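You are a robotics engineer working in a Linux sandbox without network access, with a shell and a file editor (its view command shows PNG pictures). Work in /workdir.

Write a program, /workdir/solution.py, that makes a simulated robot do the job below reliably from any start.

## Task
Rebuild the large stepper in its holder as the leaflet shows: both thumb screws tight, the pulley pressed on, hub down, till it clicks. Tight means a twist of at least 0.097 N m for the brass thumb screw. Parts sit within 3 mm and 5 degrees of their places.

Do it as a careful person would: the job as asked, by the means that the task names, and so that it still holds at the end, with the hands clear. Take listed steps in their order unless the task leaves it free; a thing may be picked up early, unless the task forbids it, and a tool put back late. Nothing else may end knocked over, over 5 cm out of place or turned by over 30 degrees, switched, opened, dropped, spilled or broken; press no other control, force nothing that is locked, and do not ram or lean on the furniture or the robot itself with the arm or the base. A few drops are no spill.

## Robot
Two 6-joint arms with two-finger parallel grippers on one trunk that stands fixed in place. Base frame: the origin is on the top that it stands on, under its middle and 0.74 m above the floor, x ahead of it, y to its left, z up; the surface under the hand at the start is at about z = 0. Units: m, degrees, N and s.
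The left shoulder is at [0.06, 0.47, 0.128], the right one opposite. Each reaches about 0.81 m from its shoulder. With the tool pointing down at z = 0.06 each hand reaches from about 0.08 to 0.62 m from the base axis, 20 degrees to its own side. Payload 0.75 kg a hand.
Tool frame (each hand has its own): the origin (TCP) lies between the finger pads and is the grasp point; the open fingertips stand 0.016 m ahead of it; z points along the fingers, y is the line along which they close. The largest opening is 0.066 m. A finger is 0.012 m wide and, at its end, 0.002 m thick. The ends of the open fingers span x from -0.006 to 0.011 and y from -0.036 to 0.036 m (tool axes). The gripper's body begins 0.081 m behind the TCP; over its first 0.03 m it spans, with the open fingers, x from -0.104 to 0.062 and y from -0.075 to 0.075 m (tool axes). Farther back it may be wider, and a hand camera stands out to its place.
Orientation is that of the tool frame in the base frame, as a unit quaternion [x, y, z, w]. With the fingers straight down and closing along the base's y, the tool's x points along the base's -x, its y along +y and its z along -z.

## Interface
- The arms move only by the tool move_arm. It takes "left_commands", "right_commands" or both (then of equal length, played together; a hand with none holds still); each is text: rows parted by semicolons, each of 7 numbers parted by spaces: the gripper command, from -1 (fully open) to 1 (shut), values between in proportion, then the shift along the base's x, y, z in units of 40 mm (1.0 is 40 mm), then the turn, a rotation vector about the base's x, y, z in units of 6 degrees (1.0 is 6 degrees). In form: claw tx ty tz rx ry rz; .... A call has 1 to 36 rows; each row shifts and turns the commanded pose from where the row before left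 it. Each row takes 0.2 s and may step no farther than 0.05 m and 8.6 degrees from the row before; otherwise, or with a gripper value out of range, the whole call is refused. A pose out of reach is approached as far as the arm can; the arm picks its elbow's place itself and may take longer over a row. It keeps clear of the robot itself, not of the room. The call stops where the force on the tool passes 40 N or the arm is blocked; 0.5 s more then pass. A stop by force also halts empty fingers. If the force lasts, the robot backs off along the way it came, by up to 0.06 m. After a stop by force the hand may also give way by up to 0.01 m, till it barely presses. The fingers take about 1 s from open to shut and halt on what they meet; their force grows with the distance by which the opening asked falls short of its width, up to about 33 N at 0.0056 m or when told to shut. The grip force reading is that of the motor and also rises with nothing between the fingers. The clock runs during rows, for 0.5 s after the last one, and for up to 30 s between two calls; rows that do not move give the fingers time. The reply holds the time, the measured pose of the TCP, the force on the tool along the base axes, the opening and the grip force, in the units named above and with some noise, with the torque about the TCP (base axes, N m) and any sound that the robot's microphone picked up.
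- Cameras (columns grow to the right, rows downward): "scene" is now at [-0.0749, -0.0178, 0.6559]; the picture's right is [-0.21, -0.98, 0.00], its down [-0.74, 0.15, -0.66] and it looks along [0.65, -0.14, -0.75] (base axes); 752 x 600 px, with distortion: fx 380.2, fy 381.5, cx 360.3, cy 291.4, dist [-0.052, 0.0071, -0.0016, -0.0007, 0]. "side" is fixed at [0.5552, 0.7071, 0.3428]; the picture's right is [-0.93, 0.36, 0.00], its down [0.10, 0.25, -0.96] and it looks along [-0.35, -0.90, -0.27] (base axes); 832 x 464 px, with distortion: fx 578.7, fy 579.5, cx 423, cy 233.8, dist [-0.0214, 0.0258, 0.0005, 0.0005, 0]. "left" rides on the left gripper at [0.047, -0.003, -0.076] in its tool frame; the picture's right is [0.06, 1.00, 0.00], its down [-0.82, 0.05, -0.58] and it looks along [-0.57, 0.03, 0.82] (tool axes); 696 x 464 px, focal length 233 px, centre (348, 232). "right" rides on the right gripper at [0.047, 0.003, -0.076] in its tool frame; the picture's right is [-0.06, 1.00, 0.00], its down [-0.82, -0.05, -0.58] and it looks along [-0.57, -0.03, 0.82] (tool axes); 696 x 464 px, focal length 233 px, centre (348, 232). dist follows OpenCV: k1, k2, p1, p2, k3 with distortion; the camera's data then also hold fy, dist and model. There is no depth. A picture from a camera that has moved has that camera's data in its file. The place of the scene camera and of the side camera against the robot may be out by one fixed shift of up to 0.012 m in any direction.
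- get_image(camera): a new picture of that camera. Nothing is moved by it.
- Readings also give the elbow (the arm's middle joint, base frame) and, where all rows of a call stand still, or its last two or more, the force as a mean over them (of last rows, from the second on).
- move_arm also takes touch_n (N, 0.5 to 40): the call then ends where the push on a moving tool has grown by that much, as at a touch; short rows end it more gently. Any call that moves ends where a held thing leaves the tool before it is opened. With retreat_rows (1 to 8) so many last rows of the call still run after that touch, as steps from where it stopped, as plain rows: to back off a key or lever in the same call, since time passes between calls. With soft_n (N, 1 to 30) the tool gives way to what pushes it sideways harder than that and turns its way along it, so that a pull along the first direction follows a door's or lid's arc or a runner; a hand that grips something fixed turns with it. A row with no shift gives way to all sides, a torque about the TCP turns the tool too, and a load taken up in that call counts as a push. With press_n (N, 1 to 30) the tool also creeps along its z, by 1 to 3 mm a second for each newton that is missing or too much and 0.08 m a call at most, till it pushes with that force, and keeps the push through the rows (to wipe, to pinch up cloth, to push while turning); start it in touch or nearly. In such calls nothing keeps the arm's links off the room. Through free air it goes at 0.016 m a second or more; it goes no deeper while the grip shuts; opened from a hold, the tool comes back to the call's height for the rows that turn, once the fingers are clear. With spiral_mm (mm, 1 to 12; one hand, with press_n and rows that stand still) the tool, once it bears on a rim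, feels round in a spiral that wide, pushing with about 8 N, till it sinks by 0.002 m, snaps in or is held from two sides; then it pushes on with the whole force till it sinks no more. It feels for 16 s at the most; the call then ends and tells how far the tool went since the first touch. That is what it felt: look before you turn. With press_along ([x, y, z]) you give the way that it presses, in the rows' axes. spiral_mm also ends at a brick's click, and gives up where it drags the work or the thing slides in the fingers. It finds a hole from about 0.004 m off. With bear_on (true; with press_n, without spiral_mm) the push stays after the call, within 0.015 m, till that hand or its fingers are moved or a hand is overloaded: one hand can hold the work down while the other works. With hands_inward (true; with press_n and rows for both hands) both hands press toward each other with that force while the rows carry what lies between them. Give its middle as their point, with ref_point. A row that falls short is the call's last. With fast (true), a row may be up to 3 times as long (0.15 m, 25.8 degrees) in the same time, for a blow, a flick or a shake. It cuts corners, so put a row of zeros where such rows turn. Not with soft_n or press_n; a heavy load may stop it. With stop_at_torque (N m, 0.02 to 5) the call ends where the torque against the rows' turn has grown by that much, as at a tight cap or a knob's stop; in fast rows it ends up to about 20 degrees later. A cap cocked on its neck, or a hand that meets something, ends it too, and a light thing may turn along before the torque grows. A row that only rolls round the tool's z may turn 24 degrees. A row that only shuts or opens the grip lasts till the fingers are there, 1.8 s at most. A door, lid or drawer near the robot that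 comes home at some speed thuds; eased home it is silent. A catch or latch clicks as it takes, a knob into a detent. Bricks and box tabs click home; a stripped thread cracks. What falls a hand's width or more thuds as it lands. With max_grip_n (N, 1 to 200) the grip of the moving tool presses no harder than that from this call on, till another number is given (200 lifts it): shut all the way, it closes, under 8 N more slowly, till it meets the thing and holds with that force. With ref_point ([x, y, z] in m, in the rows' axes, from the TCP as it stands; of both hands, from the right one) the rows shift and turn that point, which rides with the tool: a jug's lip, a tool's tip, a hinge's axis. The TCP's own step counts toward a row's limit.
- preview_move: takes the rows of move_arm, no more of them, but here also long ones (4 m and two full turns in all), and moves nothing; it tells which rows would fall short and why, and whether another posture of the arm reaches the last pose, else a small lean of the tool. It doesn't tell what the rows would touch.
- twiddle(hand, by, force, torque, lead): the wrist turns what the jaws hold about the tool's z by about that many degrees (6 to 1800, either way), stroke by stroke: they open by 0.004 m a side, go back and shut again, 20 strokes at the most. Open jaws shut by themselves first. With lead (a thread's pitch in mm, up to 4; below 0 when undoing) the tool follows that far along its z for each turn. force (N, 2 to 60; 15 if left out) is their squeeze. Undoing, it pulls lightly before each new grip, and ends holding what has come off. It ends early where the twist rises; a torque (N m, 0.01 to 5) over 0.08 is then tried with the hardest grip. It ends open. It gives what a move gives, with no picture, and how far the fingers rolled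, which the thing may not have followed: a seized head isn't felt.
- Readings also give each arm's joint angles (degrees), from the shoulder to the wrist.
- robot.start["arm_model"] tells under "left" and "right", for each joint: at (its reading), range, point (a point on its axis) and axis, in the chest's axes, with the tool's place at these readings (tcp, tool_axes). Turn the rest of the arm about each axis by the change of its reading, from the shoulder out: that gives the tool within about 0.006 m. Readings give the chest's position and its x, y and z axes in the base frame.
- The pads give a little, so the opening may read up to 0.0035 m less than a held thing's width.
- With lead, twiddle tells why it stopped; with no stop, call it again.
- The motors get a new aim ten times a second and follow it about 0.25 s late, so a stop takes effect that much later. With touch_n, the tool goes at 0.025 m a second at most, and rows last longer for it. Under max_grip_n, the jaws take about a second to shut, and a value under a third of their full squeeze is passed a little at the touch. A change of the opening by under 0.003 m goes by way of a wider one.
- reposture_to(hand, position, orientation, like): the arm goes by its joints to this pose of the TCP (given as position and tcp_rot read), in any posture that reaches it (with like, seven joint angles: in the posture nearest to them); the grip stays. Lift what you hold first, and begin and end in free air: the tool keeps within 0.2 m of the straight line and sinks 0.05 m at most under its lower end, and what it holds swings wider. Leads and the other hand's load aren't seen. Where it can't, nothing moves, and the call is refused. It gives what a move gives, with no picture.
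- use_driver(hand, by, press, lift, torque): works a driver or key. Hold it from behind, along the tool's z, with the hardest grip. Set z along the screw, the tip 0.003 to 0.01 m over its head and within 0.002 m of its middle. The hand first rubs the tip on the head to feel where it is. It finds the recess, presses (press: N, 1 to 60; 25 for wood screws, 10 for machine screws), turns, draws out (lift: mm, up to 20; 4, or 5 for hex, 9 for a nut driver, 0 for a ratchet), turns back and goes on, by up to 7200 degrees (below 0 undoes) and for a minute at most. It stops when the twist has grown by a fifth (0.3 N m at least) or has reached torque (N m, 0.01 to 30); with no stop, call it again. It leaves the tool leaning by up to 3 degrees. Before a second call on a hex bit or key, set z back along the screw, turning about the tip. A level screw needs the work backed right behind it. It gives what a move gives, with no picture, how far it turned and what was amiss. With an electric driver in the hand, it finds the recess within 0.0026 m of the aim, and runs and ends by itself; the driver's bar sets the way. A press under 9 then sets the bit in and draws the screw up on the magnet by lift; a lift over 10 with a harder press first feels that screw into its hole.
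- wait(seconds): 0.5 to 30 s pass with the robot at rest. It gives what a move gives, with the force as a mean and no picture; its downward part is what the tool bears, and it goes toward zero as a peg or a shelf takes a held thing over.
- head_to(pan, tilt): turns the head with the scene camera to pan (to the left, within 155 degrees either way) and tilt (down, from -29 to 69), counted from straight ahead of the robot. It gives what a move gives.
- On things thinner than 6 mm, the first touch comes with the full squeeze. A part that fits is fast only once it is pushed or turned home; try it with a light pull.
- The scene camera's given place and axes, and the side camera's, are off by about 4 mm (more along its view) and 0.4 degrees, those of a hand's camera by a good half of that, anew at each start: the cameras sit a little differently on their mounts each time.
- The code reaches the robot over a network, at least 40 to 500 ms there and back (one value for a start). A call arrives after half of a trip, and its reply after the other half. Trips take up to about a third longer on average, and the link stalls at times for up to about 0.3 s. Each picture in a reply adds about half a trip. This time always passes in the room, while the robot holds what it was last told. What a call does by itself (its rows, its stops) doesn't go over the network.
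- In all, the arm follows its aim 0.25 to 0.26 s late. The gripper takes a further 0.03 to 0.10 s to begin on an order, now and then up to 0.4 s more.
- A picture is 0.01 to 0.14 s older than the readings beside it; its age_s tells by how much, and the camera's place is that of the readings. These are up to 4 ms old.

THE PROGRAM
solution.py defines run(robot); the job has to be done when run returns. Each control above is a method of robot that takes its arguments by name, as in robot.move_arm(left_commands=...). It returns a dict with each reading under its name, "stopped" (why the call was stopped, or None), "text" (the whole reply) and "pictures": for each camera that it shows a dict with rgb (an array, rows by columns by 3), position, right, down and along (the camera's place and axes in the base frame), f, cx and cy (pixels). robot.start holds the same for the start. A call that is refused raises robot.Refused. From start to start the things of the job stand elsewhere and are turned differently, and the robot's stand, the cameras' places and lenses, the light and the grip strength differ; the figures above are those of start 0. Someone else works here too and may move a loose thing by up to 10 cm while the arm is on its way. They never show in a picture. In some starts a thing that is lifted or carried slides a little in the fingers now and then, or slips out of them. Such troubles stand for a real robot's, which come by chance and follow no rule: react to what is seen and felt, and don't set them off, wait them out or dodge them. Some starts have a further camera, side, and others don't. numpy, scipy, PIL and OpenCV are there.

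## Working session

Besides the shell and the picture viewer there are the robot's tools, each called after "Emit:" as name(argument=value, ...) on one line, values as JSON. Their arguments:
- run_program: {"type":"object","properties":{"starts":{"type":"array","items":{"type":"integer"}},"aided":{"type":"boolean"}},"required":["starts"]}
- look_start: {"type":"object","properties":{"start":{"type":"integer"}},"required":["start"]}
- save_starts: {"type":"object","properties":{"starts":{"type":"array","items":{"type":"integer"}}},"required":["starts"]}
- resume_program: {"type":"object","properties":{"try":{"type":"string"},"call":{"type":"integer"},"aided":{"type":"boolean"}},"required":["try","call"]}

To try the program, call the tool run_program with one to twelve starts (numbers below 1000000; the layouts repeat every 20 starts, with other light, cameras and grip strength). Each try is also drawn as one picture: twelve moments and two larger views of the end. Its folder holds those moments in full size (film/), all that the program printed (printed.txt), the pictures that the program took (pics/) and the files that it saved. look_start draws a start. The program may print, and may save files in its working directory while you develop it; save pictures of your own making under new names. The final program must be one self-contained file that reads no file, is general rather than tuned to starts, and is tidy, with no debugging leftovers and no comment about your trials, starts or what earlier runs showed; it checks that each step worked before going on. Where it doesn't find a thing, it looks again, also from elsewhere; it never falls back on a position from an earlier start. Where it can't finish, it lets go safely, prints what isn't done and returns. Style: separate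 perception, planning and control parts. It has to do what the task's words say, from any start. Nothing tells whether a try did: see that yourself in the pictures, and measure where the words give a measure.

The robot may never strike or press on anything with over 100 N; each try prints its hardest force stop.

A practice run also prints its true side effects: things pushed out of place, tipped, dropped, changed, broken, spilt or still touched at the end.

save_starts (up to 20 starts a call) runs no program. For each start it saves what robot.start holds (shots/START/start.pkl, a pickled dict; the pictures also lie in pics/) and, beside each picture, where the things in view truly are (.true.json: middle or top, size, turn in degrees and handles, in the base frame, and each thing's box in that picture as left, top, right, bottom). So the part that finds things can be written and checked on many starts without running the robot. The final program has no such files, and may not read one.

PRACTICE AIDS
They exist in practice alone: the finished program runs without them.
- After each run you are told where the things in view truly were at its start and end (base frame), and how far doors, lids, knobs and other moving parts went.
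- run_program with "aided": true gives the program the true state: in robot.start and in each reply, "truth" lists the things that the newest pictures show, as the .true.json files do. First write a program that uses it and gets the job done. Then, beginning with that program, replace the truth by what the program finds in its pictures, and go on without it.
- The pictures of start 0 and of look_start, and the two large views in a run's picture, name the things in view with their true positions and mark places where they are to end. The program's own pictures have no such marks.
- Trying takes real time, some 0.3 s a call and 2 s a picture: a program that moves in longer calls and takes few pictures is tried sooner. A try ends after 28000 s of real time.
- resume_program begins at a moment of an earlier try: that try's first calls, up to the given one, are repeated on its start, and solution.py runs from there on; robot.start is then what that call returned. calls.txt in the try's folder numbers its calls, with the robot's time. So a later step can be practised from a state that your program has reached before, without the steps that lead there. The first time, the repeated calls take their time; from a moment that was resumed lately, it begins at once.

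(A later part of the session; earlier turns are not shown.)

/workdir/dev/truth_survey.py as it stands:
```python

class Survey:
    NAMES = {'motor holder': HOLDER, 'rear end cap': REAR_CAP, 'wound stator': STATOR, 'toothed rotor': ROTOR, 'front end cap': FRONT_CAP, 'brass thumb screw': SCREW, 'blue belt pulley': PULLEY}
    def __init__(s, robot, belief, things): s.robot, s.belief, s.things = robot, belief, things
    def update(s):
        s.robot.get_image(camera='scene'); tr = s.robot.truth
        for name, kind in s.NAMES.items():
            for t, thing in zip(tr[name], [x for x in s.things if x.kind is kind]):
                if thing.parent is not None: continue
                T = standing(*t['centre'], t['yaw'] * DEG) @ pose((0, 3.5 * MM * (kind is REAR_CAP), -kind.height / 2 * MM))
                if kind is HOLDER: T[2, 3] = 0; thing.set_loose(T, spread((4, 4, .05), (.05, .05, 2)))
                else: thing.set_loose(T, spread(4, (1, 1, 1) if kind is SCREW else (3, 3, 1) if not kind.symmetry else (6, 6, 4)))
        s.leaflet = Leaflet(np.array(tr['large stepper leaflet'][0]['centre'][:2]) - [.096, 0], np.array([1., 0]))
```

```bash
cd /workdir && ls && wc -l src/*.py dev/*.py && cat build.py
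```

```text
build.py
dev
pics
runs
shots
solution.py
src
start0
trace.txt
v
    97 src/a_geometry.py
   233 src/b_shapes.py
    48 src/c_kinematics.py
   205 src/d_edges.py
   181 src/e_belief.py
   112 src/f_eyes.py
   184 src/g_planning.py
   162 src/h_control.py
   281 src/j_job.py
    45 dev/base.py
    86 dev/bundle.py
     7 dev/creep.py
    11 dev/err.py
    37 dev/err2.py
    16 dev/fing.py
    37 dev/fing2.py
    41 dev/fing3.py
    45 dev/fit3.py
    96 dev/hooks.py
     8 dev/jit.py
    23 dev/kin.py
    27 dev/lagfit.py
    51 dev/lagfit2.py
    38 dev/lib.py
    12 dev/mont.py
    21 dev/ov0.py
    17 dev/plantest.py
    15 dev/quant.py
    17 dev/ramp.py
    18 dev/ramp2.py
    47 dev/screwfit.py
    90 dev/shapefit.py
     5 dev/show.py
    16 dev/t1.py
     9 dev/tau.py
    18 dev/tau2.py
    13 dev/truth_survey.py
  2369 total
import sys,glob,base64,zlib
mode=sys.argv[1] if len(sys.argv)>1 else 'dev'
parts=[open(f).read() for f in sorted(glob.glob('/workdir/src/*.py'))]
if 'truth' in mode: parts.append(open('/workdir/dev/truth_survey.py').read())
if mode!='final': parts.append(open('/workdir/dev/hooks.py').read())
for f in sys.argv[2:]: parts.append('\nRESUME=%r\n'%base64.b64encode(zlib.compress(open(f,'rb').read())).decode() if f.endswith('.pkl') else open(f).read())
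open('/workdir/solution.py','w').write(''.join(parts)); compile(''.join(parts),'s','exec'); print('built',mode,sum(p.count('\n') for p in parts),'lines')
```

```bash
cd /workdir && cat src/a_geometry.py src/b_shapes.py src/c_kinematics.py
```

```text
import itertools
from dataclasses import dataclass, field

import cv2
import numpy as np
from scipy.spatial import ConvexHull, cKDTree
from scipy.spatial.transform import Rotation

# =============================================================================
# Geometry. A pose is a 4x4 matrix; a twist is (shift in m, turn in rad).
# =============================================================================
MM = 1e-3
DEG = np.pi / 180
X, Y, Z = np.eye(3)


def pose(at=(0, 0, 0), axes=None):
    T = np.eye(4)
    T[:3, 3] = at
    if axes is not None:
        T[:3, :3] = axes
    return T


def turn(vector):
    """The pose that turns about the origin by a rotation vector."""
    return pose(axes=cv2.Rodrigues(np.asarray(vector, float))[0])


def inverse(T):
    return pose(-T[:3, :3].T @ T[:3, 3], T[:3, :3].T)


def carry(T, points):
    return np.asarray(points) @ T[:3, :3].T + T[:3, 3]


def rotation_vector(R):
    return Rotation.from_matrix(R[:3, :3]).as_rotvec()


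def from_twist(twist):
    return pose(twist[:3]) @ turn(twist[3:])


def to_twist(T):
    return np.r_[T[:3, 3], rotation_vector(T)]


def cross_matrix(v):
    return np.array([[0, -v[2], v[1]], [v[2], 0, -v[0]], [-v[1], v[0], 0]])


def adjoint(T):
    """Maps a twist given in the frame T to the same twist in T's parent frame."""
    R = T[:3, :3]
    return np.block([[R, cross_matrix(T[:3, 3]) @ R], [np.zeros((3, 3)), R]])


def spread(shift_mm, turn_deg):
    """Covariance of a twist, from standard deviations (one number or three each)."""
    return np.diag(np.r_[np.ones(3) * shift_mm * MM, np.ones(3) * turn_deg * DEG] ** 2)


def unit(v):
    return np.asarray(v) / max(np.linalg.norm(v), 1e-12)


def angle_between(a, b):
    return np.arccos(np.clip(unit(a) @ unit(b), -1, 1))


def swing(a, b):
    """The shortest turn that takes direction a to direction b."""
    return turn(unit(np.cross(a, b)) * angle_between(a, b))


def yaw_of(T):
    return np.arctan2(T[1, 0] - T[0, 1], T[0, 0] + T[1, 1])


def tilt_of(T):
    return angle_between(T[:3, 2], Z)


def wrap(angle, period=2 * np.pi):
    return (angle + period / 2) % period - period / 2


def standing(x, y, z, yaw=0.0):
    return pose((x, y, z)) @ turn(Z * yaw)


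def blend(A, B, share):
    """The pose that share of the straight way from A to B."""
    spin = turn(rotation_vector(B @ inverse(A)) * share)
    return pose(A[:3, 3] + share * (B[:3, 3] - A[:3, 3]), (spin @ A)[:3, :3])


# =============================================================================
# Shapes of the things. Sizes are written in mm; z is a part's axis, from its foot.
# =============================================================================
def circle(radius, centre=(0, 0), count=40):
    """An outline: points, counter-clockwise, and their outward normals."""
    a = (np.arange(count) + 0.5) * 2 * np.pi / count
    normals = np.c_[np.cos(a), np.sin(a)]
    return normals * radius + centre, normals


def rectangle(width, depth, corner=0.0, centre=(0, 0), count=14):
    points, normals = [], []
    half = np.array([width, depth]) / 2 - corner
    for side in range(4):
        normal = np.round([np.cos(side * np.pi / 2), np.sin(side * np.pi / 2)])
        along = np.array([-normal[1], normal[0]])
        for s in (np.arange(count) + 0.5) * 2 / count - 1:
            points.append((normal + along * s) * half + normal * corner)
            normals.append(normal)
        for a in np.array([15, 45, 75] if corner else []) * DEG:
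            outward = normal * np.cos(a) + along * np.sin(a)
            points.append((normal + along) * half + outward * corner)
            normals.append(outward)
    return np.array(points) + centre, np.array(normals)


@dataclass
class Edges:
    """Points on the edges that a camera should see, in a shape's frame."""
    points: np.ndarray
    tangents: np.ndarray
    outward: np.ndarray     # for the rim of a dark hole the way out of it, else zero
    weights: np.ndarray
    curve: np.ndarray       # which edge each point belongs to

    def __getitem__(self, keep):
        return Edges(*(values[keep] for values in vars(self).values()))


class Shape:
    """A rigid thing made of convex bodies, with the edges that show in pictures."""

    def __init__(self):
        self.curves, self.walls, self.blocks, self.skin = [], [], [], []

    def line(self, start, end, count=12, weight=1.0):
        start, end = np.array(start) * MM, np.array(end) * MM
        points = start + np.outer((np.arange(count) + 0.5) / count, end - start)
        self.curves.append((points, np.tile(unit(end - start), (count, 1)), 0 * points, np.full(count, weight)))

    def rim(self, outline, z, weight=1.0, dark=False):
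        points, normals = outline
        zero = np.zeros(len(points))
        self.curves.append((np.c_[points, zero + z] * MM, np.c_[-normals[:, 1], normals[:, 0], zero],
                            np.c_[normals, zero] * dark, zero + weight))

    def solid(self, corners, faces=None):
        """A convex body that hides what is behind it."""
        corners = np.array(corners) * MM
        faces = ConvexHull(corners).equations[:, :3] if faces is None else faces
        faces = np.unique(np.round(faces, 3), axis=0)
        self.blocks.append(np.c_[faces, (corners @ faces.T).max(axis=0)])
        self.skin.append(corners)

    def block(self, outline, low, high):
        points, normals = outline
        self.solid(np.vstack([np.c_[points, np.full(len(points), z)] for z in (low, high)]),
                   np.vstack([np.c_[normals, np.zeros(len(normals))], Z, -Z]))

    def prism(self, outline, low, high, top=1.0, foot=1.0, wall=1.0):
        """A block with its upper rim, lower rim and sides as edges of the given weights."""
        self.block(outline, low, high)
        for z, weight in ((high, top), (low, foot)):
            if weight:
                self.rim(outline, z, weight)
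        if wall:
            count = int(np.clip((high - low) / 2, 3, 16))
            heights = low + (high - low) * (np.arange(count) + 0.5) / count
            self.walls.append((outline[0] * MM, outline[1], heights * MM, wall))

    def edges(self, eye):
        """All edges as seen from the point eye, the outlines of round sides included."""
        curves = list(self.curves)
        for points, normals, heights, weight in self.walls:
            facing = ((eye[:2] - points) * normals).sum(axis=1)
            following = np.roll(facing, -1)
            for side in (facing > 0) & (following <= 0), (facing <= 0) & (following > 0):
                i = int(np.argmax(side))
                share = facing[i] / (facing[i] - following[i]) if side[i] else 0.0
                foot = points[i] + share * (points[(i + 1) % len(points)] - points[i])
                line = np.c_[np.tile(foot, (len(heights), 1)), heights]
                curves.append((line, np.tile(Z, (len(heights), 1)), 0 * line, np.full(len(heights), weight * side[i])))
        numbers = np.repeat(np.arange(len(curves)), [len(c[0]) for c in curves])
        return Edges(*(np.concatenate(column) for column in zip(*curves)), numbers)

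    def hides(self, points, eye, margin):
        """Which points lie behind the shape, grown by margin, as seen from eye."""
        hidden = np.zeros(len(points), bool)
        for planes in self.blocks:
            near = planes[:, :3] @ eye - planes[:, 3] - margin
            far = points @ planes[:, :3].T - planes[:, 3] - margin
            crossing = near / np.where(np.abs(near - far) < 1e-12, 1e-12, near - far)
            enter = np.where(near > 0, np.where(far < 0, crossing, 2.0), 0.0).max(axis=1)
            leave = np.where((near <= 0) & (far > 0), crossing, 1.0).min(axis=1)
            hidden |= enter < leave
        return hidden


MOTOR_WIDTH = 56.4
SCREW_HOLES = ((21.65, 21.65), (-21.65, -21.65))
FINGERTIP = 16.7    # ahead of the TCP
FULL_OPENING = 66 * MM


def holder_shape():
    shape = Shape()
    plate, top, outer, inner, chamfer, gap = 12, 16.6, 36.1, 29.3, 30.3, 11.1
    shape.prism(rectangle(130, 110, 4.6, count=22), 0, plate - 0.2, foot=0.5, wall=0)
    wall, middle, stub = outer - inner, (outer + inner) / 2, (outer + gap) / 2
    for width, depth, centre in ((wall, 2 * outer, (middle, 0)), (wall, 2 * outer, (-middle, 0)),
                                 (2 * outer, wall, (0, middle)), (outer - gap, wall, (stub, -middle)),
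                                 (outer - gap, wall, (-stub, -middle))):
        shape.block(rectangle(width, depth, centre=centre, count=2), plate, top)
    for half, z, weight in ((outer, top, 1), (outer, plate, 1), (inner, plate, 1), (chamfer, top, 0.5)):
        corners = [(gap, -half), (half, -half), (half, half), (-half, half), (-half, -half), (-gap, -half)]
        for a, b, count in zip(corners, corners[1:], (6, 18, 18, 18, 6)):
            shape.line((*a, z), (*b, z), count, weight)
    for x, z in itertools.product((gap, -gap), (plate, top)):
        shape.line((x, -inner, z), (x, -outer, z), 2, 0.5)
    return shape


def housing_shape(low, high):
    """The square body that both caps and the stator have, with its two screw holes."""
    shape = Shape()
    shape.prism(rectangle(MOTOR_WIDTH, MOTOR_WIDTH, 5), low, high, foot=0.6)
    for hole in SCREW_HOLES:
        shape.rim(circle(2.85, hole, 16), high, 2, dark=True)
    return shape


def rear_cap_shape():
    shape = housing_shape(0, 16)
    for radius, z, weight in ((24.7, 17.6, 0.5), (21, 18.6, 0.5), (13.3, 16, 1)):
        shape.rim(circle(radius), z, weight)
    shape.prism(rectangle(18.2, 7, centre=(0, -MOTOR_WIDTH / 2 - 3.5), count=5), 3.6, 9.5, top=2, foot=0.5, wall=0)
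    return shape


def stator_shape():
    shape = housing_shape(0.3, 40)
    shape.rim(circle(25), 40)
    return shape


def front_cap_shape():
    shape = housing_shape(2.5, 18.4)
    shape.prism(circle(19), 18.4, 20.15, top=0.7, foot=0, wall=0)
    shape.rim(circle(5.65, count=20), 20.15, dark=True)
    return shape


def rotor_shape():
    shape = Shape()
    for radius, low, high in ((12.8, 0, 8), (16, 13.9, 44.3), (12.8, 48.7, 56.5), (5.15, 56.5, 67.7), (3.15, 67.7, 85)):
        shape.prism(circle(radius, count=32 if radius > 6 else 12), low, high)
    return shape


def pulley_shape():
    shape = Shape()
    shape.prism(circle(11), 0, 9)
    shape.prism(circle(9.6), 9, 18, top=0, foot=0, wall=0.3)
    shape.prism(circle(11), 18, 19, foot=0, wall=0)
    shape.rim(circle(3.4, count=20), 19, dark=True)
    return shape


def screw_shape(in_sleeve=False):
    shape = Shape()
    if in_sleeve:
        shape.prism(circle(6.9, count=16), 0, 34, foot=0.5)
    shape.prism(circle(2.48, count=12), 34 * in_sleeve, 62, top=0, foot=2 * (not in_sleeve))
    shape.prism(circle(5.05, count=16), 62, 67, top=0)
    shape.prism(circle(7.43, count=24), 67, 79, top=0)
    shape.rim(circle(7.25, count=24), 79)
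    return shape


def finger_section(opening, side, back):
    """The corners (mm, tool frame) of a finger's cross-section, that far back from its tip."""
    across = opening / MM / 2 + np.array([0.101 * back - 0.12, 0.473 * back + 1.38])
    return np.array([(x, side * y, FINGERTIP - back) for x in (-1.77 - 0.362 * back, 8.15 + 0.19 * back) for y in across])


def fingers_shape(opening):
    shape = Shape()
    for side in (1, -1):
        far_inner, far_outer, near_inner, near_outer = np.moveaxis(
            [finger_section(opening, side, back) for back in (0, 3, 30, 55, 75)], 1, 0)
        shape.line(far_inner[0], near_inner[0] - X, 8, 2)
        shape.line(far_inner[1], far_inner[3], 30)
        shape.line(near_outer[1], near_outer[2], 24)
        shape.solid(np.vstack([finger_section(opening, side, back) for back in (0, 62)]))
        root = finger_section(opening, side, 75)
        shape.solid([(x, y, z) for x in (-30, 33) for y in root[:2, 1] for z in (-47, -80)])
    return shape


@dataclass(frozen=True, eq=False)
class Kind:
    """What is known of a sort of part beforehand. Lengths in mm."""
    name: str
    shape: Shape
    height: float
    symmetry: int           # how many times it looks the same in one turn; 0 for a round part
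    seat: float = 0.0       # how high its foot lies in the finished motor, over the holder's foot
    gates: tuple = ()       # the heights over its seat at which it has to enter something
    play: float = 0.0       # how far off the middle of its seat it may sit
    width: float = 0.0      # across which the fingers take it
    grip: tuple = ()        # the lowest and highest point of the side that the fingers take
    mass: float = 0.0       # kg, roughly


HOLDER = Kind("holder", holder_shape(), 17, 1)
REAR_CAP = Kind("rear end cap", rear_cap_shape(), 18.5, 1, 12, (4.8,), 0.7, MOTOR_WIDTH, (7.5, 16), 0.09)
STATOR = Kind("stator", stator_shape(), 40, 2, 28, (2.5,), 0.2, MOTOR_WIDTH, (24, 40), 0.48)
ROTOR = Kind("rotor", rotor_shape(), 85, 0, 21, (47, 30.6, 7), 0.2, 10.2, (59.5, 67.5), 0.18)
FRONT_CAP = Kind("front end cap", front_cap_shape(), 20, 2, 65.5, (40.5, 12, 2.5), 0.2, MOTOR_WIDTH, (8, 18), 0.09)
SCREW = Kind("thumb screw", screw_shape(), 79, 0, 22, (62, 46, 6), 0.3, 14.8, (69, 79), 0.03)
PULLEY = Kind("pulley", pulley_shape(), 19, 0, 87.5, (18.5,), 0.1, 22, (4, 19), 0.02)


# =============================================================================
# Kinematics. Joints: base, shoulder, elbow, forearm roll, wrist pitch, wrist roll.
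# =============================================================================
class Linkage:
    """One arm's links, taken from the robot's own model. Both arms count their turns alike."""

    def __init__(self, model, chest):
        points = np.array(model["point"])
        self.shoulder = points[1] + chest
        upper, fore = points[3] - points[1], points[5] - points[3]
        self.upper, self.fore = np.linalg.norm(upper), np.linalg.norm(fore)
        self.hand = np.linalg.norm(np.array(model["tcp"]) - points[5])
        outward = unit(fore * [1, 1, 0])
        self.crank = np.arctan2(upper @ outward, upper[2]) - model["at"][1] * DEG
        self.limits = np.array(model["range"])[[0, 1, 3, 4, 5, 6]] * DEG

    def frames(self, q):
        """The tool's pose, each joint's axis and a point on each."""
        base = turn(Z * q[0])[:3, :3]
        lean = q[1] + self.crank
        elbow = self.shoulder + base @ np.array([np.sin(lean), 0, np.cos(lean)]) * self.upper
        fore = base @ (turn(Y * (q[1] + q[2])) @ turn(Z * q[3]))[:3, :3]
        wrist = elbow + fore[:, 2] * self.fore
        tool = fore @ (turn(Y * q[4]) @ turn(Z * q[5]))[:3, :3]
        axes = np.array([Z, base[:, 1], base[:, 1], fore[:, 2], fore[:, 1], tool[:, 2]])
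        points = np.array([self.shoulder, self.shoulder, elbow, wrist, wrist, wrist])
        return pose(wrist + tool[:, 2] * self.hand, tool), axes, points

    def forward(self, q):
        return self.frames(q)[0]

    def jacobian(self, q):
        """The tool's twist, in its own frame, for a turn of each joint."""
        T, axes, points = self.frames(q)
        return np.hstack([np.cross(axes, T[:3, 3] - points) @ T[:3, :3], axes @ T[:3, :3]]).T

    def solve(self, T):
        """Joint angles for a pose with the elbow up and the wrist bent down. Out of reach: the arm stretched."""
        x, y, z = T[:3, 3] - T[:3, 2] * self.hand - self.shoulder
        heading, out = np.arctan2(y, x), np.hypot(x, y)
        cosine = (out ** 2 + z ** 2 - self.upper ** 2 - self.fore ** 2) / (2 * self.upper * self.fore)
        bend = np.arccos(np.clip(cosine, -1, 1))
        lean = np.arctan2(out, z) - np.arctan2(self.fore * np.sin(bend), self.upper + self.fore * np.cos(bend))
        W = (turn(Z * heading) @ turn(Y * (lean + bend)))[:3, :3].T @ T[:3, :3]
        return np.array([heading, lean - self.crank, bend + self.crank, np.arctan2(W[1, 2], W[0, 2]),
                         np.arccos(np.clip(W[2, 2], -1, 1)), np.arctan2(W[2, 1], -W[2, 0])])
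```

```bash
cd /workdir && cat src/d_edges.py src/e_belief.py src/f_eyes.py
```

```text
# =============================================================================
# Perception, part 1: fitting a shape's edges to a picture
# =============================================================================
class View:
    """A picture as a pinhole camera would take it. `place` is the camera's pose as given."""

    def __init__(self, picture):
        rgb = np.asarray(picture["rgb"])
        self.focal = float(picture["f"])
        self.centre = np.array([picture["cx"], picture["cy"]], float) - 0.5
        if picture.get("dist") is not None:
            rgb = self._undistorted(rgb, picture)
        axes = np.array([picture["right"], picture["down"], picture["along"]]).T
        self.place = pose(picture["position"], Rotation.from_matrix(axes).as_matrix())
        self.rgb = rgb.astype(np.float32)
        grey = self.rgb.mean(axis=2)
        red, green, blue = np.moveaxis(self.rgb, 2, 0)
        colour = [cv2.GaussianBlur(c, (0, 0), 0.9) for c in ((red - blue) * 0.9, (green - (red + blue) / 2) * 0.9)]
        self.tones = np.dstack([cv2.GaussianBlur(grey, (0, 0), 0.6), *colour])
        grain = np.median(np.abs(cv2.Sobel(self.tones[..., 0], cv2.CV_32F, 1, 0) / 8))
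        self.faint = 1.2 + 2.0 * grain      # the slope of an edge that counts for half
        self.size = np.array(grey.shape[::-1])

    def _undistorted(self, rgb, picture):
        given = np.array([[self.focal, 0, self.centre[0]], [0, picture.get("fy", self.focal), self.centre[1]], [0, 0, 1]])
        wanted = given.copy()
        wanted[1, 1] = self.focal
        maps = cv2.initUndistortRectifyMap(given, np.array(picture["dist"], float), None, wanted,
                                           rgb.shape[1::-1], cv2.CV_32FC1)
        return cv2.remap(rgb, *maps, cv2.INTER_CUBIC, borderMode=cv2.BORDER_REPLICATE)

    def project(self, points):
        """Pixels of points given in the camera's frame."""
        points = np.asarray(points)
        return points[..., :2] / np.maximum(points[..., 2:], 1e-3) * self.focal + self.centre

    def ray(self, pixel):
        return unit(np.r_[(np.asarray(pixel) - self.centre) / self.focal, 1])

    def holds(self, pixels, border=3):
        return ((pixels > border) & (pixels < self.size - 1 - border)).all(axis=-1)

    def sample(self, image, pixels):
        pixels = pixels.astype(np.float32)
        return cv2.remap(image, pixels[..., 0], pixels[..., 1], cv2.INTER_LINEAR, borderMode=cv2.BORDER_REPLICATE)


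@dataclass
class Trace:
    """The visible edges of a shape, drawn into a picture."""
    edges: Edges
    pixels: np.ndarray
    normals: np.ndarray     # across the edge, in the picture
    motion: np.ndarray      # pixels moved per twist of the shape, N x 2 x 6
    weights: np.ndarray
    dark: np.ndarray        # true where the picture must get brighter along the normal
    index: np.ndarray


def trace(view, shape, T, screens=()):
    """Draws a shape with pose T in the camera's frame; screens are (shape, pose, margin) that may hide it."""
    eye = inverse(T)[:3, 3]
    edges = shape.edges(eye)
    points = carry(T, edges.points)
    keep = (edges.weights > 0) & (points[:, 2] > 0.02) & view.holds(view.project(points))
    keep[keep] = ~shape.hides(edges.points[keep], eye, -0.25 * MM)
    for screen, place, margin in screens:
        back = inverse(place)
        keep[keep] = ~screen.hides(carry(back, points[keep]), back[:3, 3], margin)
    edges, points = edges[keep], points[keep]
    lens = np.zeros((len(points), 2, 3))
    lens[:, 0, 0] = lens[:, 1, 1] = 1
    lens[:, :, 2] = -points[:, :2] / points[:, 2:]
    lens = lens * (view.focal / points[:, 2, None, None]) @ T[:3, :3]
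    along = np.einsum("nij,nj->ni", lens, edges.tangents)
    stretch = np.linalg.norm(along, axis=1) + 1e-9
    normals = np.c_[along[:, 1], -along[:, 0]] / stretch[:, None]
    side = (np.einsum("nij,nj->ni", lens, edges.outward) * normals).sum(axis=1)
    normals[side < 0] *= -1
    motion = np.concatenate([lens, np.cross(edges.points[:, None], lens)], axis=2)
    pixels = view.project(points)
    weights = edges.weights * np.clip(2.5 * stretch * points[:, 2] / view.focal, 0, 1)
    return Trace(edges, pixels, normals, motion, weights * distinctness(pixels, normals, edges.curve),
                 side != 0, np.flatnonzero(keep))


def distinctness(pixels, normals, curve):
    """Lowers the weight of points that crowd each other or lie next to another, parallel edge."""
    result = np.ones(len(pixels))
    if len(pixels) < 2:
        return result
    i, j = cKDTree(pixels).query_pairs(6.0, output_type="ndarray").T
    gap = pixels[j] - pixels[i]
    rival = ((curve[i] != curve[j]) & (np.abs((normals[i] * normals[j]).sum(axis=1)) > 0.9)
             & (np.abs((gap * normals[i]).sum(axis=1)) < 2.2))
    result[np.r_[i[rival], j[rival]]] = 0.25
    crowd = np.clip(1 - np.linalg.norm(gap, axis=1) / 3, 0, 1) * (curve[i] == curve[j])
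    return result / (1 + np.bincount(np.r_[i, j], np.r_[crowd, crowd], len(pixels)))


def edge_candidates(view, drawn, reach, count=4):
    """The strongest steps of tone across each edge point: their offsets (px) and how sure each is."""
    offsets = np.arange(-reach - 1.0, reach + 1.01, 0.5)
    across = drawn.pixels[:, None] + offsets[None, :, None] * drawn.normals[:, None]
    sideways = drawn.normals[:, None, ::-1] * [1, -1]
    profile = sum(view.sample(view.tones, across + s * sideways) for s in (-1.0, 0.0, 1.0)) / 3
    slope = profile[:, 2:] - profile[:, :-2]
    strength = np.linalg.norm(slope, axis=2)
    strength[drawn.dark] = np.maximum(slope[drawn.dark, :, 0], 0)
    before, here, after = strength[:, :-2], strength[:, 1:-1], strength[:, 2:]
    peak = (here > before) & (here >= after)
    found = offsets[2:-2] + 0.25 * (after - before) / np.maximum(2 * here - before - after, 1e-6) * peak
    sure = peak * here ** 2 / (here ** 2 + view.faint ** 2)
    sure *= np.sqrt(here / np.maximum(here.max(axis=1, keepdims=True), 1e-6))
    best = np.argsort(-sure, axis=1)[:, :count]
    return np.take_along_axis(found, best, 1), np.take_along_axis(sure, best, 1)


@dataclass
class Fit:
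    """A shape's pose in the camera's frame, and how well the picture bears it out."""
    T: np.ndarray
    covariance: np.ndarray      # of a twist in the shape's frame, the prior included
    information: np.ndarray     # the picture's part alone
    support: float              # the share of the visible edges that the picture shows
    visible: float              # the weight of the visible edges
    surprise: float             # distance from the prior, in standard deviations
    pull: np.ndarray = field(default=None, repr=False)      # information times the picture's own offset from T


EDGE_NOISE = 0.8    # px; more than the scatter, since neighbouring points err alike


def fit_edges(view, shape, prior, covariance, start=None, screens=(), reaches=(8, 4, 2.5)):
    """Refines a pose, from start, against the picture and a Gaussian prior."""
    T = prior if start is None else start
    stiffness = np.linalg.inv(covariance)
    information, pull, support, visible = np.zeros((6, 6)), np.zeros(6), 0.0, 0.0
    for reach in reaches:
        drawn = trace(view, shape, T, screens)
        if len(drawn.pixels) < 6:
            support = visible = 0.0
            break
        found, sure = edge_candidates(view, drawn, reach)
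        J = np.einsum("ni,nij->nj", drawn.normals, drawn.motion)
        towards_prior = to_twist(inverse(T) @ prior)
        step = np.zeros(6)
        for width in np.geomspace(reach / 2, reach / 5, 7):
            closeness = sure * np.exp(-0.5 * ((found - (J @ step)[:, None]) / width) ** 2)
            share = closeness / (closeness.sum(axis=1, keepdims=True) + 0.25)
            weights = drawn.weights[:, None] * share / max(EDGE_NOISE, width) ** 2
            information = J.T @ (J * weights.sum(axis=1)[:, None])
            pull = J.T @ (weights * found).sum(axis=1)
            step = np.linalg.solve(information + stiffness, pull + stiffness @ towards_prior)
        T = T @ from_twist(step)
        pull = pull - information @ step
        miss = found - (J @ step)[:, None]
        visible = drawn.weights.sum()
        support = drawn.weights @ (np.sqrt(sure) * np.exp(-0.5 * (miss / 0.7) ** 2)).max(axis=1) / visible
    offset = to_twist(inverse(prior) @ T)
    return Fit(T, np.linalg.inv(information + stiffness), information, support, visible,
               np.sqrt(offset @ stiffness @ offset), pull)


def slope_maps(view):
    """How sure an edge is at each pixel, for eight directions of its normal: any edge, and dark to bright."""
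    if not hasattr(view, "slopes"):
        gx, gy = (cv2.Sobel(view.tones, cv2.CV_32F, *order) / 8 for order in ((1, 0), (0, 1)))
        xx, xy, yy = ((a * b).sum(axis=2) for a, b in ((gx, gx), (gx, gy), (gy, gy)))
        scale = xx + yy + np.float32(2 * view.faint) ** 2
        plain, rising = [], []
        for a in np.arange(8) * np.pi / 8:
            c, s = np.float32(np.cos(a)), np.float32(np.sin(a))
            power = c * c * xx + 2 * c * s * xy + s * s * yy
            plain.append(cv2.GaussianBlur((2 * power - xx - yy) / scale, (0, 0), 0.8))
            rising.append(cv2.GaussianBlur((c * gx[..., 0] + s * gy[..., 0]) / np.sqrt(scale), (0, 0), 0.8))
        view.slopes = np.stack(plain + rising)
    return view.slopes


def search_shifts(view, shape, T, reach, screens=(), step_px=2.0):
    """Slides a shape across the line of sight by up to reach (m). Gives the best score and pose."""
    drawn = trace(view, shape, T, screens)
    if drawn.weights.sum() < 6:
        return 0.0, T
    chosen = np.flatnonzero(drawn.weights > 0.1)
    chosen = chosen[::len(chosen) // 160 + 1]
    sight = unit(T[:3, :3].T @ T[:3, 3])
    first = unit(np.cross(sight, Y if abs(sight[1]) < 0.9 else X))
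    basis = np.array([first, np.cross(sight, first)])
    step = step_px * T[2, 3] / view.focal
    ticks = np.arange(-int(reach / step), int(reach / step) + 1) * step
    grid = np.stack(np.meshgrid(ticks, ticks), axis=-1).reshape(-1, 2)
    shifts = grid[np.linalg.norm(grid, axis=1) <= reach + 1e-9] @ basis
    spots = drawn.pixels[chosen, :, None] + drawn.motion[chosen, :, :3] @ shifts.T
    u, v = (np.clip(spots[:, k] + 0.5, 0, view.size[k] - 1).astype(np.int32) for k in (0, 1))
    direction = np.round(np.arctan2(*drawn.normals[chosen].T[::-1]) / (np.pi / 8)).astype(int) % 16
    dark = drawn.dark[chosen]
    values = slope_maps(view)[(direction % 8 + 8 * dark)[:, None], v, u]
    weights = drawn.weights[chosen]
    scores = (weights * np.where(dark & (direction >= 8), -1, 1)) @ values / weights.sum()
    best = int(np.argmax(scores))
    return float(scores[best]), T @ pose(shifts[best])


# =============================================================================
# Perception, part 2: one Kalman filter for the arms' errors, the cameras and the things
# =============================================================================
@dataclass
class Estimate:
    """A pose, and its twist for each error of the filter's state."""
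    T: np.ndarray
    J: np.ndarray

    def __matmul__(self, other):
        if isinstance(other, Estimate):
            return Estimate(self.T @ other.T, adjoint(inverse(other.T)) @ self.J + other.J)
        return Estimate(self.T @ other, adjoint(inverse(other)) @ self.J)

    def inverse(self):
        return Estimate(inverse(self.T), -adjoint(self.T) @ self.J)


class Belief:
    """Named states, each a pose or six joint offsets, with their joint covariance."""
    SIZE = 6 * 20

    def __init__(self):
        self.values, self.slots = {}, {}
        self.P = np.zeros((self.SIZE, self.SIZE))

    def put(self, key, value, noise):
        """Sets a state. Given an Estimate, its error stays tied to the others."""
        slot = self.slots.setdefault(key, slice(6 * len(self.slots), 6 * len(self.slots) + 6))
        tied = isinstance(value, Estimate)
        change = np.eye(self.SIZE)
        change[slot] = value.J if tied else 0
        self.P = change @ self.P @ change.T
        self.P[slot, slot] += noise
        self.values[key] = value.T if tied else value

    def get(self, key):
        return Estimate(self.values[key], np.eye(self.SIZE)[self.slots[key]])

    def exact(self, T):
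        return Estimate(T, np.zeros((6, self.SIZE)))

    def loosen(self, key, noise):
        self.P[self.slots[key], self.slots[key]] += noise

    def covariance(self, estimate):
        return estimate.J @ self.P @ estimate.J.T

    def update(self, estimate, T, information, floor=np.zeros((6, 6)), pull=np.zeros(6)):
        """Takes in that the estimate was measured as T; floor is an error that the measurement can't get under."""
        soften = np.linalg.inv(np.eye(6) + information @ floor)
        pull = soften @ (information @ to_twist(inverse(estimate.T) @ T) + pull)
        information = soften @ information
        gain = self.P @ estimate.J.T @ np.linalg.inv(np.eye(6) + information @ self.covariance(estimate))
        step = gain @ pull
        self.P = self.P - gain @ information @ estimate.J @ self.P
        self.P = (self.P + self.P.T) / 2
        for key, slot in self.slots.items():
            value = self.values[key]
            self.values[key] = value + step[slot] if value.ndim == 1 else value @ from_twist(step[slot])


class Thing:
    """A part and where it is believed to be: on the table (no parent), in a hand or on another part."""

    def __init__(self, belief, kind):
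        self.belief, self.kind = belief, kind
        self.parent = None
        self.identified = False     # a hand's camera has seen it closely, and which way round it stands

    @property
    def found(self):
        return self in self.belief.values

    @property
    def T(self):
        return self.estimate().T

    @property
    def held(self):
        return isinstance(self.parent, Hand)

    @property
    def seated(self):
        return isinstance(self.parent, Thing)

    def estimate(self):
        own = self.belief.get(self)
        return own if self.parent is None else self.parent.estimate() @ own

    def set_loose(self, T, noise):
        self.parent, self.identified = None, False
        self.belief.put(self, T, noise)

    def attach(self, parent, noise):
        """From now on it moves with the parent."""
        estimate = self.estimate()
        self.belief.put(self, estimate if parent is None else parent.estimate().inverse() @ estimate, noise)
        self.parent = parent

    def freedom(self, shift_mm, turn_deg):
        """The covariance of a move of that size, in the ways that the thing can move where it is."""
        if self.held:
            tips = adjoint(inverse(self.T) @ self.parent.T @ pose(Z * FINGERTIP * MM))
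            return tips @ spread(shift_mm * np.array([1, 0.3, 1]), turn_deg * np.array([0.4, 1, 0.4])) @ tips.T
        if self.seated:
            return spread(shift_mm * self.kind.play * np.array([0.3, 0.3, 0]), (0, 0, turn_deg))
        if self.kind is HOLDER:
            return spread((shift_mm, shift_mm, 0), (0, 0, turn_deg))
        return spread(shift_mm, turn_deg)

    def slides(self):
        """Moves, in its own frame, that a held thing may have made: down, and round the line between the fingertips."""
        T, tips = self.T, self.parent.T @ pose(Z * FINGERTIP * MM)
        return [inverse(T) @ pose(-Z * drop * MM) @ tips @ turn(Y * swung * DEG) @ inverse(tips) @ T
                for drop in (0, 4, 8, 13, 18, 24) for swung in (0, -9, 9)]

    def loosen(self, shift_mm, turn_deg):
        """Allows that it has moved."""
        self.belief.loosen(self, self.freedom(shift_mm, turn_deg))

    def relabel(self, T):
        """Moves its frame, as when it turns out to stand another way round."""
        self.belief.put(self, self.belief.get(self) @ T, 0.0)


class Hand:
    """Where a hand and its camera truly are, for the joint angles that are read."""
    DRIFT = spread(0.9, 0.35)       # what the offsets don't explain
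    DRIFT_SPAN = 30 * DEG           # the joints' travel over which that error is forgotten

    def __init__(self, belief, name, start):
        self.belief, self.name = belief, name
        self.linkage = Linkage(start["arm_model"][name], np.array(start["chest position"]))
        self.angles = self.linkage.solve(read_pose(start, name))
        self.opening = start[name + "_opening"]
        self.given_mount = inverse(read_pose(start, name)) @ View(start["pictures"][name]).place
        belief.put((name, "offsets"), np.zeros(6), np.diag(np.array([1.5, 1.0, 1.0, 3.0, 1.5, 3.0]) * DEG) ** 2)
        belief.put((name, "base"), np.eye(4), spread(3, 0.2))
        belief.put((name, "tip"), np.eye(4), spread(1, 0.3))
        belief.put((name, "drift"), np.eye(4), self.DRIFT)
        belief.put((name, "mount"), self.given_mount, spread(2, 0.2))

    def state(self, what):
        return self.belief.get((self.name, what))

    @property
    def T(self):
        return self.estimate().T

    def estimate(self):
        offsets = self.state("offsets")
        angles = self.angles + offsets.T
        links = Estimate(self.linkage.forward(angles), self.linkage.jacobian(angles) @ offsets.J)
        return self.state("base") @ links @ self.state("tip") @ self.state("drift")

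    def camera(self):
        return self.estimate() @ self.state("mount")

    def angles_for(self, T):
        """The joint angles that will be read when the tool truly is at T."""
        base, tip, drift, offsets = (self.belief.values[self.name, what] for what in ("base", "tip", "drift", "offsets"))
        return self.linkage.solve(inverse(base) @ T @ inverse(tip @ drift)) - offsets

    def pose_for(self, angles):
        base, tip, drift, offsets = (self.belief.values[self.name, what] for what in ("base", "tip", "drift", "offsets"))
        return base @ self.linkage.forward(angles + offsets) @ tip @ drift

    def note_reading(self, T):
        angles = self.linkage.solve(T)
        kept = np.exp(-np.linalg.norm(angles - self.angles) / self.DRIFT_SPAN)
        drift = self.state("drift")
        self.belief.put((self.name, "drift"), Estimate(blend(np.eye(4), drift.T, kept), drift.J * kept),
                        self.DRIFT * (1 - kept ** 2) + spread(0.1, 0.04))
        self.angles = angles


def read_pose(reply, name):
    return pose(reply[name + "_position"], Rotation.from_quat(reply[name + "_tcp_rot"]).as_matrix())


# =============================================================================
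# Perception, part 3: following the things with the hands' cameras
# =============================================================================
FIT_FLOOR = spread(0.15, 0.15)      # no fit is trusted more than this


def merit(fit):
    return fit.support * min(1.0, fit.visible / 20) - 0.004 * fit.surprise ** 2


def locate(view, shape, prior, covariance, screens, moves=(np.eye(4),)):
    """The best fit of a shape anywhere that the prior allows; moves are leans or slides to search from."""
    corners = np.vstack(shape.skin)
    size = np.linalg.norm(corners, axis=1).max()
    across = np.eye(3) - np.outer(*[unit(prior[:3, :3].T @ prior[:3, 3])] * 2)
    reach = 3 * np.sqrt(np.linalg.eigvalsh(across @ covariance[:3, :3] @ across)[-1])
    spin = 2.5 * np.sqrt(covariance[5, 5])
    pixel = np.linalg.norm(prior[:3, 3]) / view.focal
    if reach + spin * size < 4 * pixel:
        return fit_edges(view, shape, prior, covariance, screens=screens, reaches=(5, 3, 2.5))
    step = 5 * pixel / size
    yaws = np.arange(-int(spin / step), int(spin / step) + 1) * step
    found = [search_shifts(view, shape, prior @ move @ turn(Z * yaw), reach, screens) for yaw in yaws for move in moves]
    starts = [prior] + [T for _, T in sorted(found, key=lambda entry: -entry[0])[:2 + len(moves) // 4]]
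    return max((fit_edges(view, shape, prior, covariance, start, screens) for start in starts), key=merit)


class Eyes:
    """Takes pictures with the hands' cameras and brings the belief up to date."""
    CONVINCING = 0.55       # the merit of a fit that is believed anywhere
    PASSABLE = 0.45         # and of one that is believed where the thing was expected

    def __init__(self, robot, belief, things):
        self.robot, self.belief, self.things = robot, belief, things

    def picture(self, hand):
        view = View(self.robot.get_image(camera=hand.name)["pictures"][hand.name])
        hand.note_reading(view.place @ inverse(hand.given_mount))
        return view

    def calibrate_mount(self, view, hand):
        """Finds how the camera sits on the hand from where the fingers show."""
        seen = hand.state("mount").inverse()
        fit = fit_edges(view, fingers_shape(hand.opening), seen.T, self.belief.covariance(seen), reaches=(14, 8, 4, 2.5))
        if fit.support > 0.75:
            self.belief.update(seen, fit.T, fit.information, spread(0.1, 0.05), fit.pull)
        return fit.support > 0.75

    def screens(self, hand, thing):
        """What may hide a thing: the fingers and the things next to it."""
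        to_camera = inverse(hand.camera().T)
        near = [other for other in self.things if other is not thing and other.found
                and np.linalg.norm(other.T[:3, 3] - thing.T[:3, 3]) < 0.12]
        return [(fingers_shape(hand.opening), to_camera @ hand.T, 0.8 * MM)] + [
            (other.kind.shape, to_camera @ other.T, 0.0 if other.parent or other.kind is HOLDER else 1 * MM)
            for other in near]

    def fit(self, view, hand, thing, doubt=0.0, relabel=np.eye(4), **options):
        seen = hand.camera().inverse() @ thing.estimate() @ relabel
        return locate(view, thing.kind.shape, seen.T, self.belief.covariance(seen) + FIT_FLOOR + doubt,
                      self.screens(hand, thing), **options)

    def accept(self, hand, thing, fit):
        if merit(fit) < (self.PASSABLE if fit.visible > 40 else self.CONVINCING):
            return False
        self.belief.update(hand.camera().inverse() @ thing.estimate(), fit.T, fit.information, FIT_FLOOR, fit.pull)
        return True

    def measure(self, view, hand, thing):
        """Finds a thing where it should be; failing that, a little way off."""
        fit = self.fit(view, hand, thing)
        if merit(fit) < 0.7 and fit.visible > 25:
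            doubt, moves = ((10, 10), thing.slides()) if thing.held else ((4, 5), [np.eye(4)])
            wider = self.fit(view, hand, thing, thing.freedom(*doubt), moves=moves)
            if merit(wider) > max(merit(fit) + 0.1, self.CONVINCING) and wider.visible > 25:
                thing.loosen(*doubt)
                fit = wider
        return self.accept(hand, thing, fit)

    def look(self, hand, things):
        """One picture. Gives those of the things that it shows."""
        view = self.picture(hand)
        return [thing for thing in things if self.measure(view, hand, thing)]

    def identify(self, hand, thing):
        """The first close look: which way round does the thing stand, and does it lean?"""
        view = self.picture(hand)
        symmetry = thing.kind.symmetry
        labels = [turn(Z * quarter * np.pi / 2) for quarter in range(4 // symmetry if symmetry else 1)]
        leans = [turn(12 * DEG * np.array([np.cos(a), np.sin(a), 0])) for a in np.arange(8) * np.pi / 4]
        for moves in [np.eye(4)], leans:
            fits = [self.fit(view, hand, thing, relabel=label, moves=moves) for label in labels]
            order = np.argsort([-merit(fit) for fit in fits])
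            if merit(fits[order[0]]) > 0.7 or not symmetry:
                break
        best = fits[order[0]]
        if merit(best) < self.CONVINCING:
            return False
        thing.relabel(labels[order[0]])
        self.accept(hand, thing, best)
        thing.identified = len(fits) == 1 or merit(best) > merit(fits[order[1]]) + 0.02
        return True

    def assume_level(self, thing):
        """If a thing seems to stand level, on the table or on a board, it does."""
        T = thing.T
        sigma = np.sqrt(np.diag(self.belief.covariance(thing.estimate())))
        if tilt_of(T) < 2 * DEG + 2 * sigma[3:5].max() < 7 * DEG:
            level = standing(*T[:3, 3], yaw_of(T))
            self.belief.update(thing.estimate(), level, np.diag([0, 0, 0, 1, 1, 0]) / (0.25 * DEG) ** 2)
```

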